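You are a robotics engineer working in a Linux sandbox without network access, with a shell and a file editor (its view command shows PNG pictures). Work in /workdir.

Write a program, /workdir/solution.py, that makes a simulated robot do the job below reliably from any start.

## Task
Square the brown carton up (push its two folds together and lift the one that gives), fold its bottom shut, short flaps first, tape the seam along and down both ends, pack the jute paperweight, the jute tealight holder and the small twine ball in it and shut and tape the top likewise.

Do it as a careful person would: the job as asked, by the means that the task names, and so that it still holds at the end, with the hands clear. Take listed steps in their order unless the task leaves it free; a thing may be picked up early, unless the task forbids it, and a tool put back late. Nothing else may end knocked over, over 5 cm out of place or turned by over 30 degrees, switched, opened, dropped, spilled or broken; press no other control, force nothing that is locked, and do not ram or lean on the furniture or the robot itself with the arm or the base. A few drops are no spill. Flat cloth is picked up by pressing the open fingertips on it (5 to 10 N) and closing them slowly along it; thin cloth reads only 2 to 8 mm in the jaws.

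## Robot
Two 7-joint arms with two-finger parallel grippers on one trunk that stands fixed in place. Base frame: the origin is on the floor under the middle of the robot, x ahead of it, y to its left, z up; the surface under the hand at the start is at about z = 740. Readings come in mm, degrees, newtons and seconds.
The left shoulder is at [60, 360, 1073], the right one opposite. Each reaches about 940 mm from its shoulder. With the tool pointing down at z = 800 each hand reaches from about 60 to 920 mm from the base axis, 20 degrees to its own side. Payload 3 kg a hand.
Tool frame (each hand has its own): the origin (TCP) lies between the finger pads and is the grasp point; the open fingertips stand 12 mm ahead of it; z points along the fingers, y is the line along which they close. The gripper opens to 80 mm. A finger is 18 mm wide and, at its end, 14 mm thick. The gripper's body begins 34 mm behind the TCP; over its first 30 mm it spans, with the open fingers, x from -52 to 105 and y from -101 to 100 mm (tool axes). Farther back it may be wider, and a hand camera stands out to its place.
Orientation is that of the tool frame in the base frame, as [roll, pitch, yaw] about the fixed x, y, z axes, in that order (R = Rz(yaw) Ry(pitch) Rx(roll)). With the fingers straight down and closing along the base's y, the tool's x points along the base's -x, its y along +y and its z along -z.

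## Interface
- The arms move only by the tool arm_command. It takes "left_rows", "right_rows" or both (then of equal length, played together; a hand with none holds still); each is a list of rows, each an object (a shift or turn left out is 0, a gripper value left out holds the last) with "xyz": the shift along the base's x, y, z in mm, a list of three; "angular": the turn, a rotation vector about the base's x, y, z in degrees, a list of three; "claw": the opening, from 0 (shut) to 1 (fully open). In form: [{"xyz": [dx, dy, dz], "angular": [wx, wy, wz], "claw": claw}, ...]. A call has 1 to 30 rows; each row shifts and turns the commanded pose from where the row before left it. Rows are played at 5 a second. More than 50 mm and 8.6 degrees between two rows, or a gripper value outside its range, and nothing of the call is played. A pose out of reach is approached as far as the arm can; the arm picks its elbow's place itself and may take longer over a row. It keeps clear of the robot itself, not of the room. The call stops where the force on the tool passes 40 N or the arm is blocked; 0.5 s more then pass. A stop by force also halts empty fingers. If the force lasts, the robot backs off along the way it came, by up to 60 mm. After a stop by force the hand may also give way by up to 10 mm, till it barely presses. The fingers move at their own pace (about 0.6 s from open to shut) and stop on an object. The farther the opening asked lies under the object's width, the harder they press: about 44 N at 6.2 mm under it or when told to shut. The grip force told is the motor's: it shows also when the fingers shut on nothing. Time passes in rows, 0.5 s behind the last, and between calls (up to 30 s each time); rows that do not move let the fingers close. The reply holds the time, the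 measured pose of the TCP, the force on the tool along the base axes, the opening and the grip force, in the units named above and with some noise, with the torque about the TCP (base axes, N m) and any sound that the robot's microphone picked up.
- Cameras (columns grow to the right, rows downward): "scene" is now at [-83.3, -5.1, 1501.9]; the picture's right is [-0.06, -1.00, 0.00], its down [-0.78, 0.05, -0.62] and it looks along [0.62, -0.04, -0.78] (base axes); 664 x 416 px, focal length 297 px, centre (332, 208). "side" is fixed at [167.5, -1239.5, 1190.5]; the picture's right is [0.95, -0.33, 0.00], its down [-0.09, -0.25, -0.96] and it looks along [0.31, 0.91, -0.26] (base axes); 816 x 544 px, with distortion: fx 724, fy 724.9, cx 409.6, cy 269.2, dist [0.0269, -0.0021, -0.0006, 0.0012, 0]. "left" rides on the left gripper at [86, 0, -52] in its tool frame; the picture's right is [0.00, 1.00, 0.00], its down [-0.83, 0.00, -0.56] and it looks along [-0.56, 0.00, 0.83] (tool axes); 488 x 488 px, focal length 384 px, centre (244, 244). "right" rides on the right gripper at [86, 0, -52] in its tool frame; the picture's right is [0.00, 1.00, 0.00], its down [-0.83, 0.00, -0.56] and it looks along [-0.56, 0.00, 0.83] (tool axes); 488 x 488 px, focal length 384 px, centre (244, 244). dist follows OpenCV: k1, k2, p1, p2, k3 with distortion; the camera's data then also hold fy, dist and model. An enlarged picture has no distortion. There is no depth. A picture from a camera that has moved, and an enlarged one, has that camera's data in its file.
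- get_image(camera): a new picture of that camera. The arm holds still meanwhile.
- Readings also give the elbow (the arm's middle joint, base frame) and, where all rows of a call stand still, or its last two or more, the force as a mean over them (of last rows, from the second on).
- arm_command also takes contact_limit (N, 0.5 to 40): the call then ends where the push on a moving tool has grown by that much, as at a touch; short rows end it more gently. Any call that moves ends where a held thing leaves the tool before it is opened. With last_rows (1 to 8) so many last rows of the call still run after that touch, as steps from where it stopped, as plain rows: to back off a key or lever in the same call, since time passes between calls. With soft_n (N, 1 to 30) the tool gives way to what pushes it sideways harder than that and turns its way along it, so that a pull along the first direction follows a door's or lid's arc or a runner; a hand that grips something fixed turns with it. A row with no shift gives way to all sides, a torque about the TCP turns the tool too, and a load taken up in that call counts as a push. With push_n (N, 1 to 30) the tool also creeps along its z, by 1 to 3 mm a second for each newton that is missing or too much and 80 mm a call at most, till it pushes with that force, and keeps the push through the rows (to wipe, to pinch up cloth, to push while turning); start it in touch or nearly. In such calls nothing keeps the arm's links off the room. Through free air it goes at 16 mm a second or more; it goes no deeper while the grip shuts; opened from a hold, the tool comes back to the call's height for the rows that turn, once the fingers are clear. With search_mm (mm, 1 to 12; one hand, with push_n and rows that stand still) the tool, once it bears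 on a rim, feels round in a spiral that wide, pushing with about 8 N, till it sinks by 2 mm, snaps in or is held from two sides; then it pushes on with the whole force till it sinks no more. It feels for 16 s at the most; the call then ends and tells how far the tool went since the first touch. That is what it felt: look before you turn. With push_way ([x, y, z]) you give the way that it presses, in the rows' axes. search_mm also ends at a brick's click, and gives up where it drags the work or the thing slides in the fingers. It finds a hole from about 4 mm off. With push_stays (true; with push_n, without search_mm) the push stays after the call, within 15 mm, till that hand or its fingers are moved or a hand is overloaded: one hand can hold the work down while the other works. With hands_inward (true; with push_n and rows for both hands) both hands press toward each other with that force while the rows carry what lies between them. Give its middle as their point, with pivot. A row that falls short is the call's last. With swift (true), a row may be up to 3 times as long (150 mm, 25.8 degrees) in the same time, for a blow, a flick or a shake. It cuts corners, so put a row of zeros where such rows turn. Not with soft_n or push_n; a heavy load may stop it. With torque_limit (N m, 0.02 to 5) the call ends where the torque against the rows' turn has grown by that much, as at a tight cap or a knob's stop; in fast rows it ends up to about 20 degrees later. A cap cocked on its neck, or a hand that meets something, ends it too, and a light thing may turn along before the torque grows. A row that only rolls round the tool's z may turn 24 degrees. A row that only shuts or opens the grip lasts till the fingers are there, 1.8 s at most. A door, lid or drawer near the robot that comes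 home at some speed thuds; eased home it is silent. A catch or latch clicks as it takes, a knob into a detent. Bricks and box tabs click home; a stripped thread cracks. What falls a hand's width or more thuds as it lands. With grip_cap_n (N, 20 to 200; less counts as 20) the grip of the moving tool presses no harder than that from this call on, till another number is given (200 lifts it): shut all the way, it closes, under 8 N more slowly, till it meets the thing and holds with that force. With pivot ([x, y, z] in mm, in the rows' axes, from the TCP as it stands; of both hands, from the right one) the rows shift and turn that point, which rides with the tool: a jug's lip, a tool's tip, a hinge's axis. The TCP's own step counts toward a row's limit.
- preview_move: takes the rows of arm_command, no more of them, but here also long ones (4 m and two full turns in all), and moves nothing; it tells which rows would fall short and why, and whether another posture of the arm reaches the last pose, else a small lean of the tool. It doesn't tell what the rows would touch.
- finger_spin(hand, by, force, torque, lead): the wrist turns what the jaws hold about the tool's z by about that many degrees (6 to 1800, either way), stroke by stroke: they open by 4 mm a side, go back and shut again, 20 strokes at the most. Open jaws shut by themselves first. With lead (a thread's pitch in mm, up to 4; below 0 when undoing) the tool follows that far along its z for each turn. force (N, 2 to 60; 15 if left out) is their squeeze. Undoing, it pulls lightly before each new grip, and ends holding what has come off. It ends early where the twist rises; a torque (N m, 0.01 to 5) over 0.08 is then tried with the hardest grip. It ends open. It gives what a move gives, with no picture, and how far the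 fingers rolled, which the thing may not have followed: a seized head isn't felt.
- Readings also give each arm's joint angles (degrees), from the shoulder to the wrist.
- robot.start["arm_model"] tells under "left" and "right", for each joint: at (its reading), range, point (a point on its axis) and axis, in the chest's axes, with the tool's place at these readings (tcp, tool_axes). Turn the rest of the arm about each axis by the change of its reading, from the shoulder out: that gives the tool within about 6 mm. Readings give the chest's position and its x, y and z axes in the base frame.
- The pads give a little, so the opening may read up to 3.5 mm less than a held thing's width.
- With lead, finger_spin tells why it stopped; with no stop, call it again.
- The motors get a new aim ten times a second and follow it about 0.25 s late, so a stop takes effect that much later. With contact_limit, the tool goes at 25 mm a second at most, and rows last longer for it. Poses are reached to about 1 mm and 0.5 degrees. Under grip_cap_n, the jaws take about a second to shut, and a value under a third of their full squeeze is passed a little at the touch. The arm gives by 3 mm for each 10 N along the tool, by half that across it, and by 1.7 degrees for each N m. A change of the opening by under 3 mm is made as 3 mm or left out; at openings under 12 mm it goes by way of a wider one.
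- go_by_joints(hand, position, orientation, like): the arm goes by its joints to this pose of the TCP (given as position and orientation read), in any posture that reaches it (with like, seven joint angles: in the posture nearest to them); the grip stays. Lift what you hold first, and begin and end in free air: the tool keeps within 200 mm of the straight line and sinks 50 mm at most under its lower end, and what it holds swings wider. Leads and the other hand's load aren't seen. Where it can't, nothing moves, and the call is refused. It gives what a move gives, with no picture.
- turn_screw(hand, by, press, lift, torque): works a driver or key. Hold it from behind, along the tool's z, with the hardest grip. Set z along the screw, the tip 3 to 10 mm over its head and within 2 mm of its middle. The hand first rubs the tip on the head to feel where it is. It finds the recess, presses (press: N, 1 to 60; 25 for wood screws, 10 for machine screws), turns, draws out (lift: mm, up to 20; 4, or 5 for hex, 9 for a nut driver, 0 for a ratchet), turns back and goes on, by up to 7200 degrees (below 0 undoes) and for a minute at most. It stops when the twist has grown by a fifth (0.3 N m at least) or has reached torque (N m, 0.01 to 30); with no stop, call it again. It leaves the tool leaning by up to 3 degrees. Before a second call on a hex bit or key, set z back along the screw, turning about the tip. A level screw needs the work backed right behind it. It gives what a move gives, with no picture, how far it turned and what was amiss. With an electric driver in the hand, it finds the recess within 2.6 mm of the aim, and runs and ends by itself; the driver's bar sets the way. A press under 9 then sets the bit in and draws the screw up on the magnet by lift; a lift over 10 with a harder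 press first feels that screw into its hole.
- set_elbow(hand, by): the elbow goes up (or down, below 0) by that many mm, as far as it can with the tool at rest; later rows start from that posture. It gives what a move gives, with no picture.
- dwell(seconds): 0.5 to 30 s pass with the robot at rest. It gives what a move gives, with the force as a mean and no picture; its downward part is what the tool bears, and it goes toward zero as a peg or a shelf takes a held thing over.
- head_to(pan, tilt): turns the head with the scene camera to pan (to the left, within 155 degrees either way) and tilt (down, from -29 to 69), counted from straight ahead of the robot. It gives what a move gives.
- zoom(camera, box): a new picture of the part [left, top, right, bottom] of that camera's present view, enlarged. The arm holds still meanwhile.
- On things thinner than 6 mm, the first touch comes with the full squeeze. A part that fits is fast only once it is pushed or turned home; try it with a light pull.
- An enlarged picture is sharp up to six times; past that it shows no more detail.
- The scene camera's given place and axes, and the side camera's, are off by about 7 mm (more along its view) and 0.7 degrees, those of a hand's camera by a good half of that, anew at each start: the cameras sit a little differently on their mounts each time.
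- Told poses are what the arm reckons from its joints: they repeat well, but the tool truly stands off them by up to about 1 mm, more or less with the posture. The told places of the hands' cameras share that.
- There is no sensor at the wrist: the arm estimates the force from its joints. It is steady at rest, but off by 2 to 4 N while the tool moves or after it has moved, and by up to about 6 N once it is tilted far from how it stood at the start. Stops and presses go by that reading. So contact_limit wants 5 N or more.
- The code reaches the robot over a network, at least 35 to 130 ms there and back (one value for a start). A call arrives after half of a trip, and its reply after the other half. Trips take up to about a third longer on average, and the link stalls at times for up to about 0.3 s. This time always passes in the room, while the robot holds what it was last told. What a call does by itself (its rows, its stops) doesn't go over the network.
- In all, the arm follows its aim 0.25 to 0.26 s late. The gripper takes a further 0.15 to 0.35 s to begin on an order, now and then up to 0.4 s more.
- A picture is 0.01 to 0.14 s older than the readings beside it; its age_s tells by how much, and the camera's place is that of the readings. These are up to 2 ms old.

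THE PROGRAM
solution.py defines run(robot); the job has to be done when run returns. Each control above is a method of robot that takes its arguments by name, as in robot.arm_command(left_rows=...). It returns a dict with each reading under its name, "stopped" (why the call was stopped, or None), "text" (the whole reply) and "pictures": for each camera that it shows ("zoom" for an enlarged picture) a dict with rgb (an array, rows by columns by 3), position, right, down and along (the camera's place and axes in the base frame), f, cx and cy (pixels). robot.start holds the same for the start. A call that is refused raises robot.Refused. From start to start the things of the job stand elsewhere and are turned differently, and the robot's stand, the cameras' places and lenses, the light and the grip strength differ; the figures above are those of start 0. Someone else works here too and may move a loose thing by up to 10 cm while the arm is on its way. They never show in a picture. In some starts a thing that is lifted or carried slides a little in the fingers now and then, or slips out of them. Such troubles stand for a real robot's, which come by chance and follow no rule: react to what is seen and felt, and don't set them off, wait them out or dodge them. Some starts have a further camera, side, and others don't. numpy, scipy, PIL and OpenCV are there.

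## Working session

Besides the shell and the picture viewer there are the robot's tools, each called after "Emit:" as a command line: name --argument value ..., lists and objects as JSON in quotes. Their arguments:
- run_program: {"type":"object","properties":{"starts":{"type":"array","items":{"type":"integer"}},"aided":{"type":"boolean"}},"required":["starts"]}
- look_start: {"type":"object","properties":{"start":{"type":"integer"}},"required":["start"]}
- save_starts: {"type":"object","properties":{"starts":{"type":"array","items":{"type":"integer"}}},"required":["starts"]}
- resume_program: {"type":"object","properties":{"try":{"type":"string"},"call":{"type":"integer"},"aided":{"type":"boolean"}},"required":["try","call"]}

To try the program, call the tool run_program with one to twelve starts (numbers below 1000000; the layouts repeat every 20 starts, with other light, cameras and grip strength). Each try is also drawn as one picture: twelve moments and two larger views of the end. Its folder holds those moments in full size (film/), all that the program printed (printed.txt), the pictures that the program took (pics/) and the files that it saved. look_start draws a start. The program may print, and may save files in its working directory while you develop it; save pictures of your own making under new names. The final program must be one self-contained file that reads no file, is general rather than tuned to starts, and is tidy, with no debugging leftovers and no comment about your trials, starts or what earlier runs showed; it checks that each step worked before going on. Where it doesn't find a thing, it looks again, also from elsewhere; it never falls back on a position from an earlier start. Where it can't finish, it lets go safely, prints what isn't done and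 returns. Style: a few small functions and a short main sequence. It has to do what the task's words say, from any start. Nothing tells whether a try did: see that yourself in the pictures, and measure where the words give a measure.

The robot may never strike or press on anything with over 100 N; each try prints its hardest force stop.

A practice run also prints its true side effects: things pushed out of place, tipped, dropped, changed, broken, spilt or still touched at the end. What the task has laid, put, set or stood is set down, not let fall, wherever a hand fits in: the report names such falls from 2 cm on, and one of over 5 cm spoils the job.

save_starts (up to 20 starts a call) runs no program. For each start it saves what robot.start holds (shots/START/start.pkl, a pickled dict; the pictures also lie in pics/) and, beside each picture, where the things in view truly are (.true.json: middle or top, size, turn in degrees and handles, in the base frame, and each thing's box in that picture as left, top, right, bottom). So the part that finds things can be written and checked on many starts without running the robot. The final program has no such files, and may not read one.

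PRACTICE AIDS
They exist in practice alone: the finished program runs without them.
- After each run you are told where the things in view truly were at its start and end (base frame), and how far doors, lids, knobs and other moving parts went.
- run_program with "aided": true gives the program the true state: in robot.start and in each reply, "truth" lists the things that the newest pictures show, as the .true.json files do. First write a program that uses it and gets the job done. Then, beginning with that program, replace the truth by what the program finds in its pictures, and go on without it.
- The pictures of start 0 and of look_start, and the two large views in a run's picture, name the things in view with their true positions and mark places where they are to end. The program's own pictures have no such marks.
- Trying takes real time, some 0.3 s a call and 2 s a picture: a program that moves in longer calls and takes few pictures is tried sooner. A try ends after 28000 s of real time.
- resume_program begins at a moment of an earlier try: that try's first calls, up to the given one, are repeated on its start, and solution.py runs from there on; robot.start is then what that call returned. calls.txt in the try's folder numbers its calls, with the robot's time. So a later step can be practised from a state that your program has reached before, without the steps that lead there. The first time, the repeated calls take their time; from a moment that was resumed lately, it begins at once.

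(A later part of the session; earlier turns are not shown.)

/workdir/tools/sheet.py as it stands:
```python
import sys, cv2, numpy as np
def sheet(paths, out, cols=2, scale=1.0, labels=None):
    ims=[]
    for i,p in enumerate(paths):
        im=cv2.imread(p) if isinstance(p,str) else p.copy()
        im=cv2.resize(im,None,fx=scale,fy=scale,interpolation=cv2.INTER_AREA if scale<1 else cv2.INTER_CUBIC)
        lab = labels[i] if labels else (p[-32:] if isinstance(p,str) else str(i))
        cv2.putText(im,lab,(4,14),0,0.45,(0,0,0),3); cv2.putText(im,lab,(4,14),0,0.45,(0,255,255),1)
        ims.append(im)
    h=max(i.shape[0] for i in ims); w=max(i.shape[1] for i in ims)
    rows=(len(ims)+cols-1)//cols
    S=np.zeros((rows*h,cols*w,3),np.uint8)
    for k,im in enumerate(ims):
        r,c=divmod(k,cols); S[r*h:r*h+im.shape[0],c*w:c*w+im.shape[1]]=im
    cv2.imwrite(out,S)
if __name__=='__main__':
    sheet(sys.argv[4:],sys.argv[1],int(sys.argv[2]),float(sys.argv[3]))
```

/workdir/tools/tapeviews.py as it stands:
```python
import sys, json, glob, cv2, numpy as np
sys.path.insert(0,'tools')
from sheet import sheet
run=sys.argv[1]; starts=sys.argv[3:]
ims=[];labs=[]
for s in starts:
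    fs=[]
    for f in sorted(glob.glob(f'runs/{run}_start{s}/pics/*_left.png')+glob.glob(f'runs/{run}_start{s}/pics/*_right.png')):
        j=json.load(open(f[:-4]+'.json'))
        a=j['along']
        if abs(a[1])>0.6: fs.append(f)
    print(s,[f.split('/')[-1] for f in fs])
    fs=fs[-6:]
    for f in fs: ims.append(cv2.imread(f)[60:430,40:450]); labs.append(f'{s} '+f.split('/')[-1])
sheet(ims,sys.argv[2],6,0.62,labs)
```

View /workdir/view/a.png

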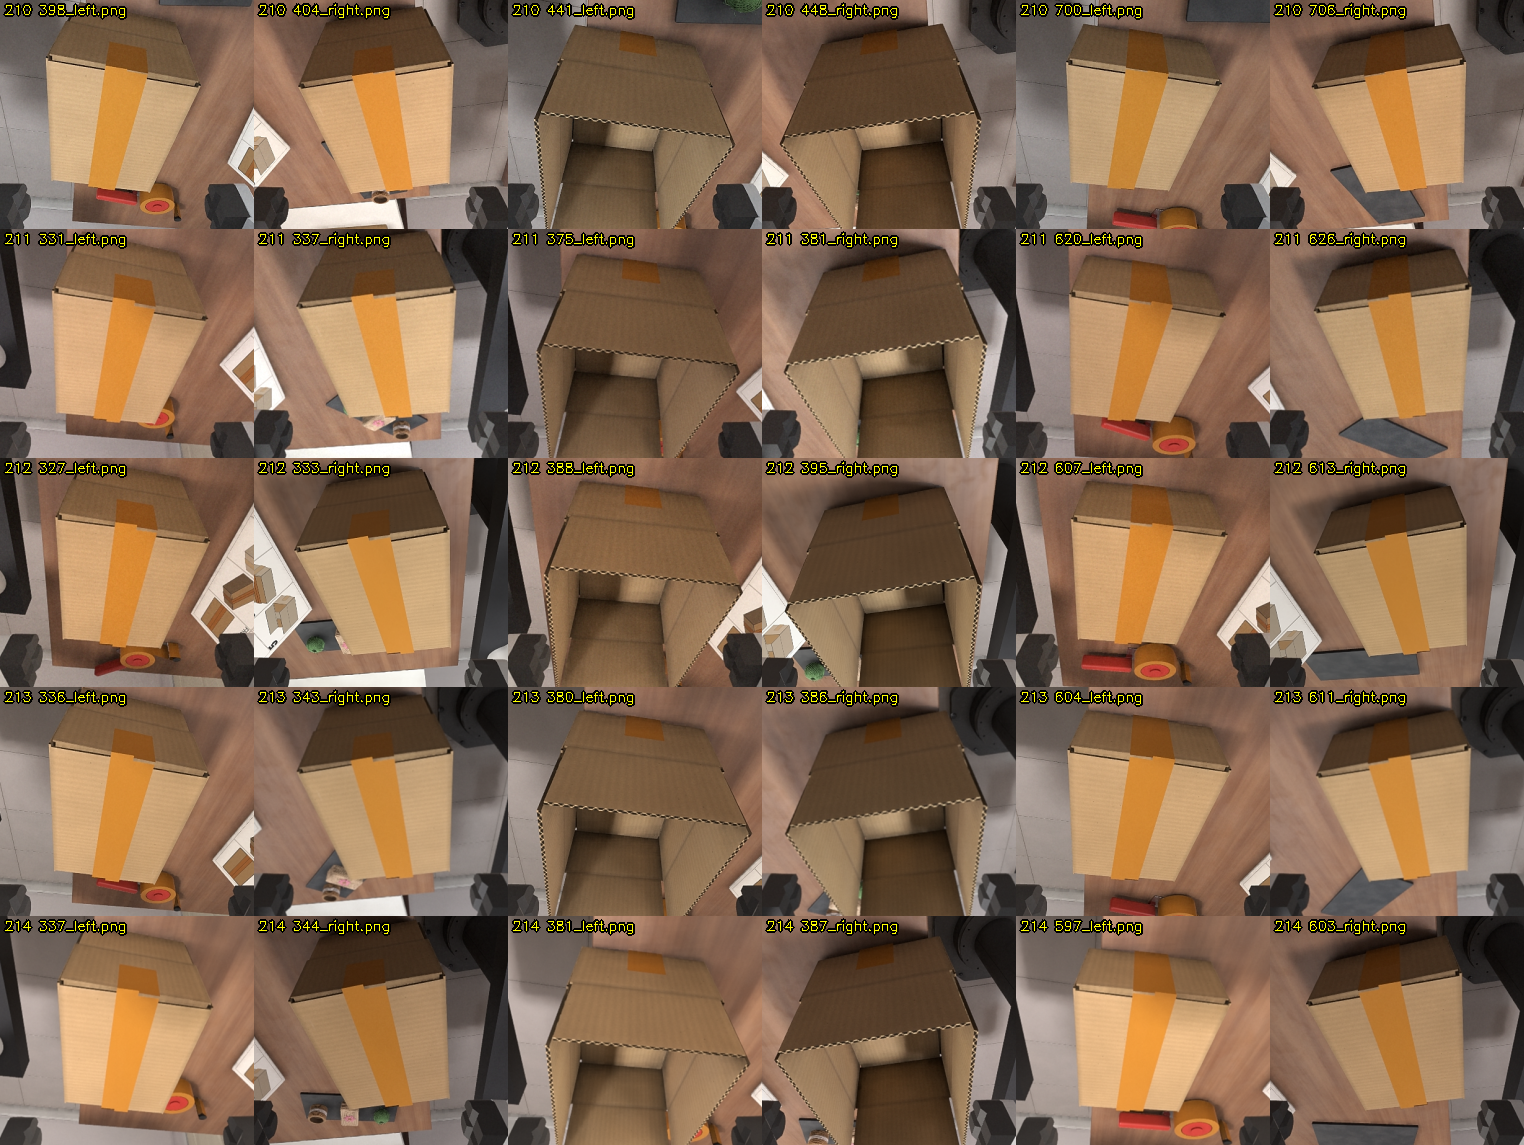

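View /workdir/view/b.png

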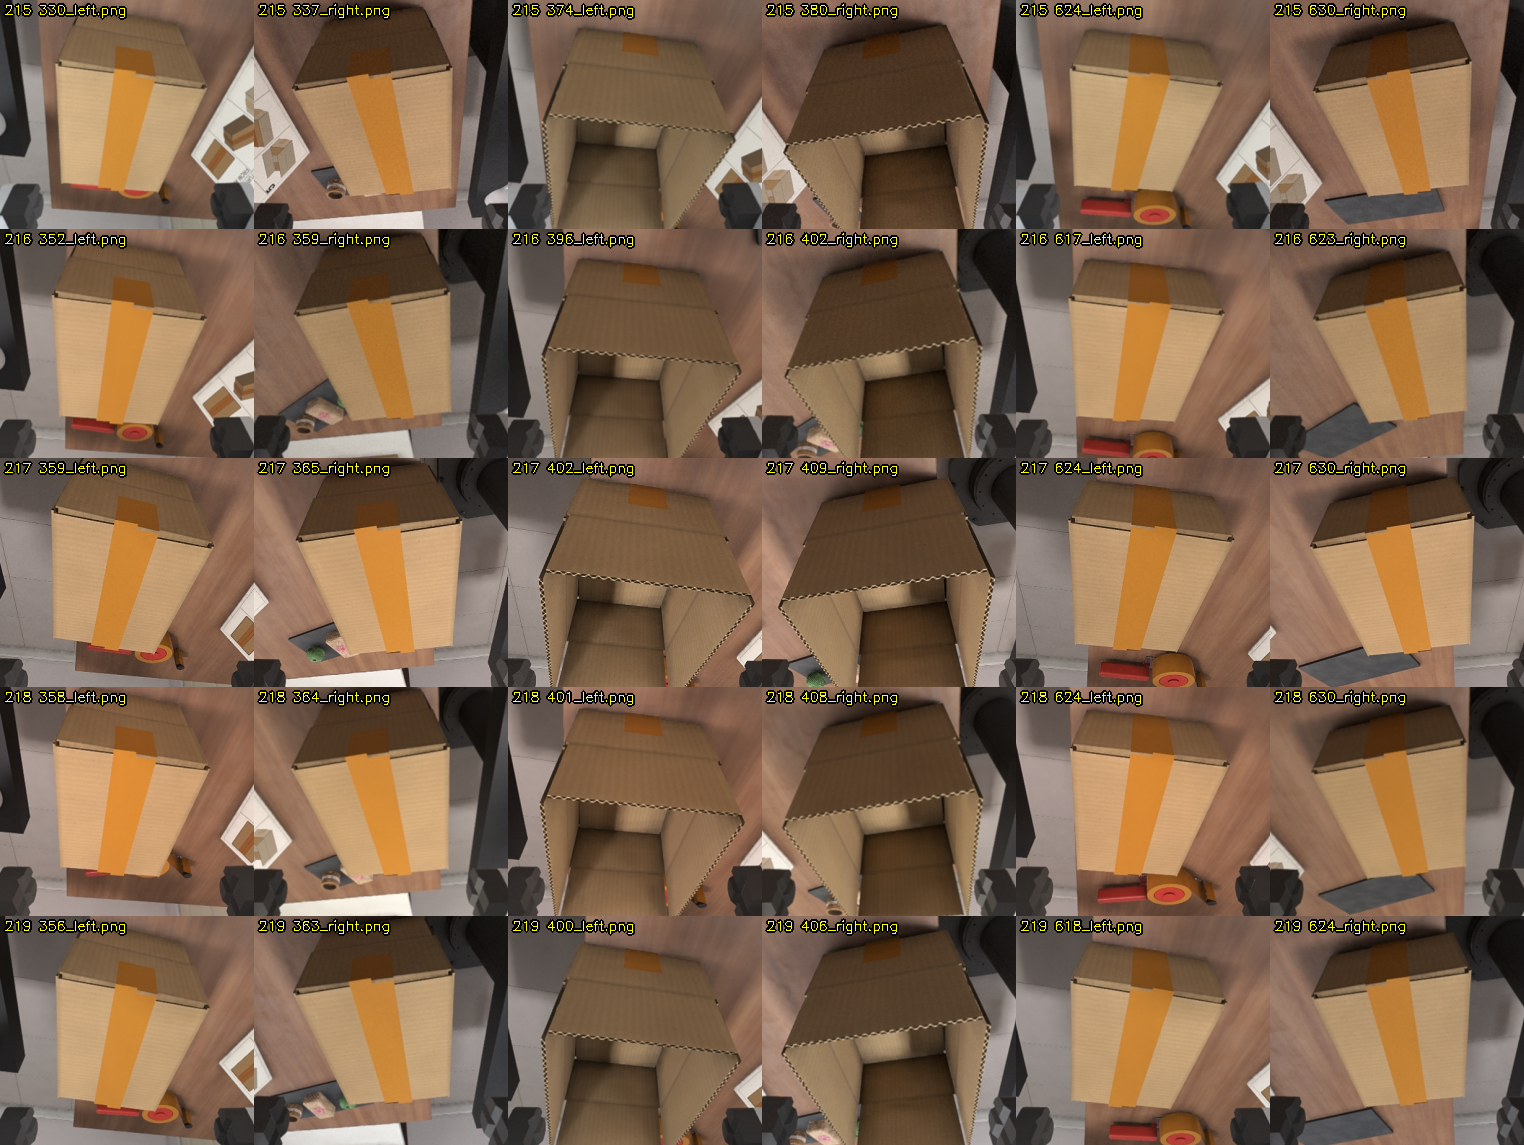

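```bash
cd /workdir; head -5 runs/104_start212/calls.txt | cut -c1-250; sed -n 285,352p runs/104_start212/calls.txt | cut -c1-160; cat tools/drops.py | head -30
```

```text
1 1.1 s dwell
2 2.2 s arm_command
3 3.2 s arm_command
4 5.1 s go_by_joints
5 5.8 s arm_command
285 510.0 s arm_command
286 513.0 s go_by_joints
287 514.5 s arm_command
288 518.2 s arm_command
289 519.2 s dwell
290 519.3 s get_image
291 520.0 s arm_command
292 522.5 s go_by_joints
293 523.3 s arm_command
294 525.6 s arm_command
295 526.6 s dwell
296 526.7 s get_image
297 532.0 s arm_command
298 533.1 s dwell
299 533.1 s get_image
300 537.9 s arm_command
301 540.1 s arm_command
302 540.8 s arm_command
303 542.5 s arm_command
304 543.5 s dwell
305 546.6 s arm_command
306 547.8 s arm_command
307 549.5 s arm_command
308 551.4 s arm_command
309 552.5 s go_by_joints
310 553.3 s arm_command
311 554.8 s arm_command
312 555.9 s dwell
313 555.9 s get_image
314 560.4 s arm_command
315 561.5 s dwell
316 561.5 s get_image
317 563.0 s arm_command
318 564.2 s go_by_joints
319 565.0 s arm_command
320 569.5 s arm_command
321 570.6 s dwell
322 570.6 s get_image
323 574.1 s arm_command
324 580.5 s arm_command
325 581.5 s dwell
326 582.8 s arm_command
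327 589.3 s arm_command
328 591.9 s arm_command
329 593.6 s arm_command
330 599.1 s arm_command
331 599.9 s arm_command
332 600.6 s arm_command
333 603.0 s go_by_joints
334 603.8 s arm_command
335 608.8 s go_by_joints
336 609.5 s arm_command
337 614.0 s arm_command
338 615.1 s dwell
339 615.1 s get_image
340 618.9 s arm_command
341 619.9 s dwell
342 620.0 s get_image
343 620.9 s arm_command
344 623.3 s go_by_joints
345 624.1 s arm_command
346 627.0 s arm_command
347 628.1 s dwell
348 628.1 s get_image
349 629.1 s arm_command
350 630.8 s go_by_joints
351 631.5 s arm_command
352 636.1 s arm_command
import sys,re,glob
for d in sorted(glob.glob('/workdir/runs/'+sys.argv[1]+'_*')):
    T=open(d+'/log.txt').read(); L=T[T.index('DROP'):].split('\n'); seen=None; o='-- '+d[14:]; go=False
    for i,l in enumerate(L):
        if l.startswith('DROP'): o+='\n'+l[14:]+':'; go=True
        m=re.match(r'\d+ (drop|topple_gun|right_gun|drag_gun):\d+ arm R(\[[^\]]*\]).* w([\d.]+)',l)
        if m and m[1]=='drop' and float(m[3])>40 and go: o+=' let go '+m[2]; go=False
        elif m and m[1]!='drop' and m[1]!=seen: o+=' '+m[1]
        if m: seen=m[1]
        if 'fit tape gun' in l and 'err [' in l and float(l.split()[3])>.45 and not go and not 'fit tape' in L[i-1] and not 'fit tape' in L[i+1]: o+=' '+re.sub(r'\s+',' ',re.search(r'\[[^\]]*\]',l)[0].replace('.',''))[:-3]+']'; seen=None
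        if l.startswith('TROUBLE'): o+=' T:'+l[12:30]
    print(o[:1300])
```

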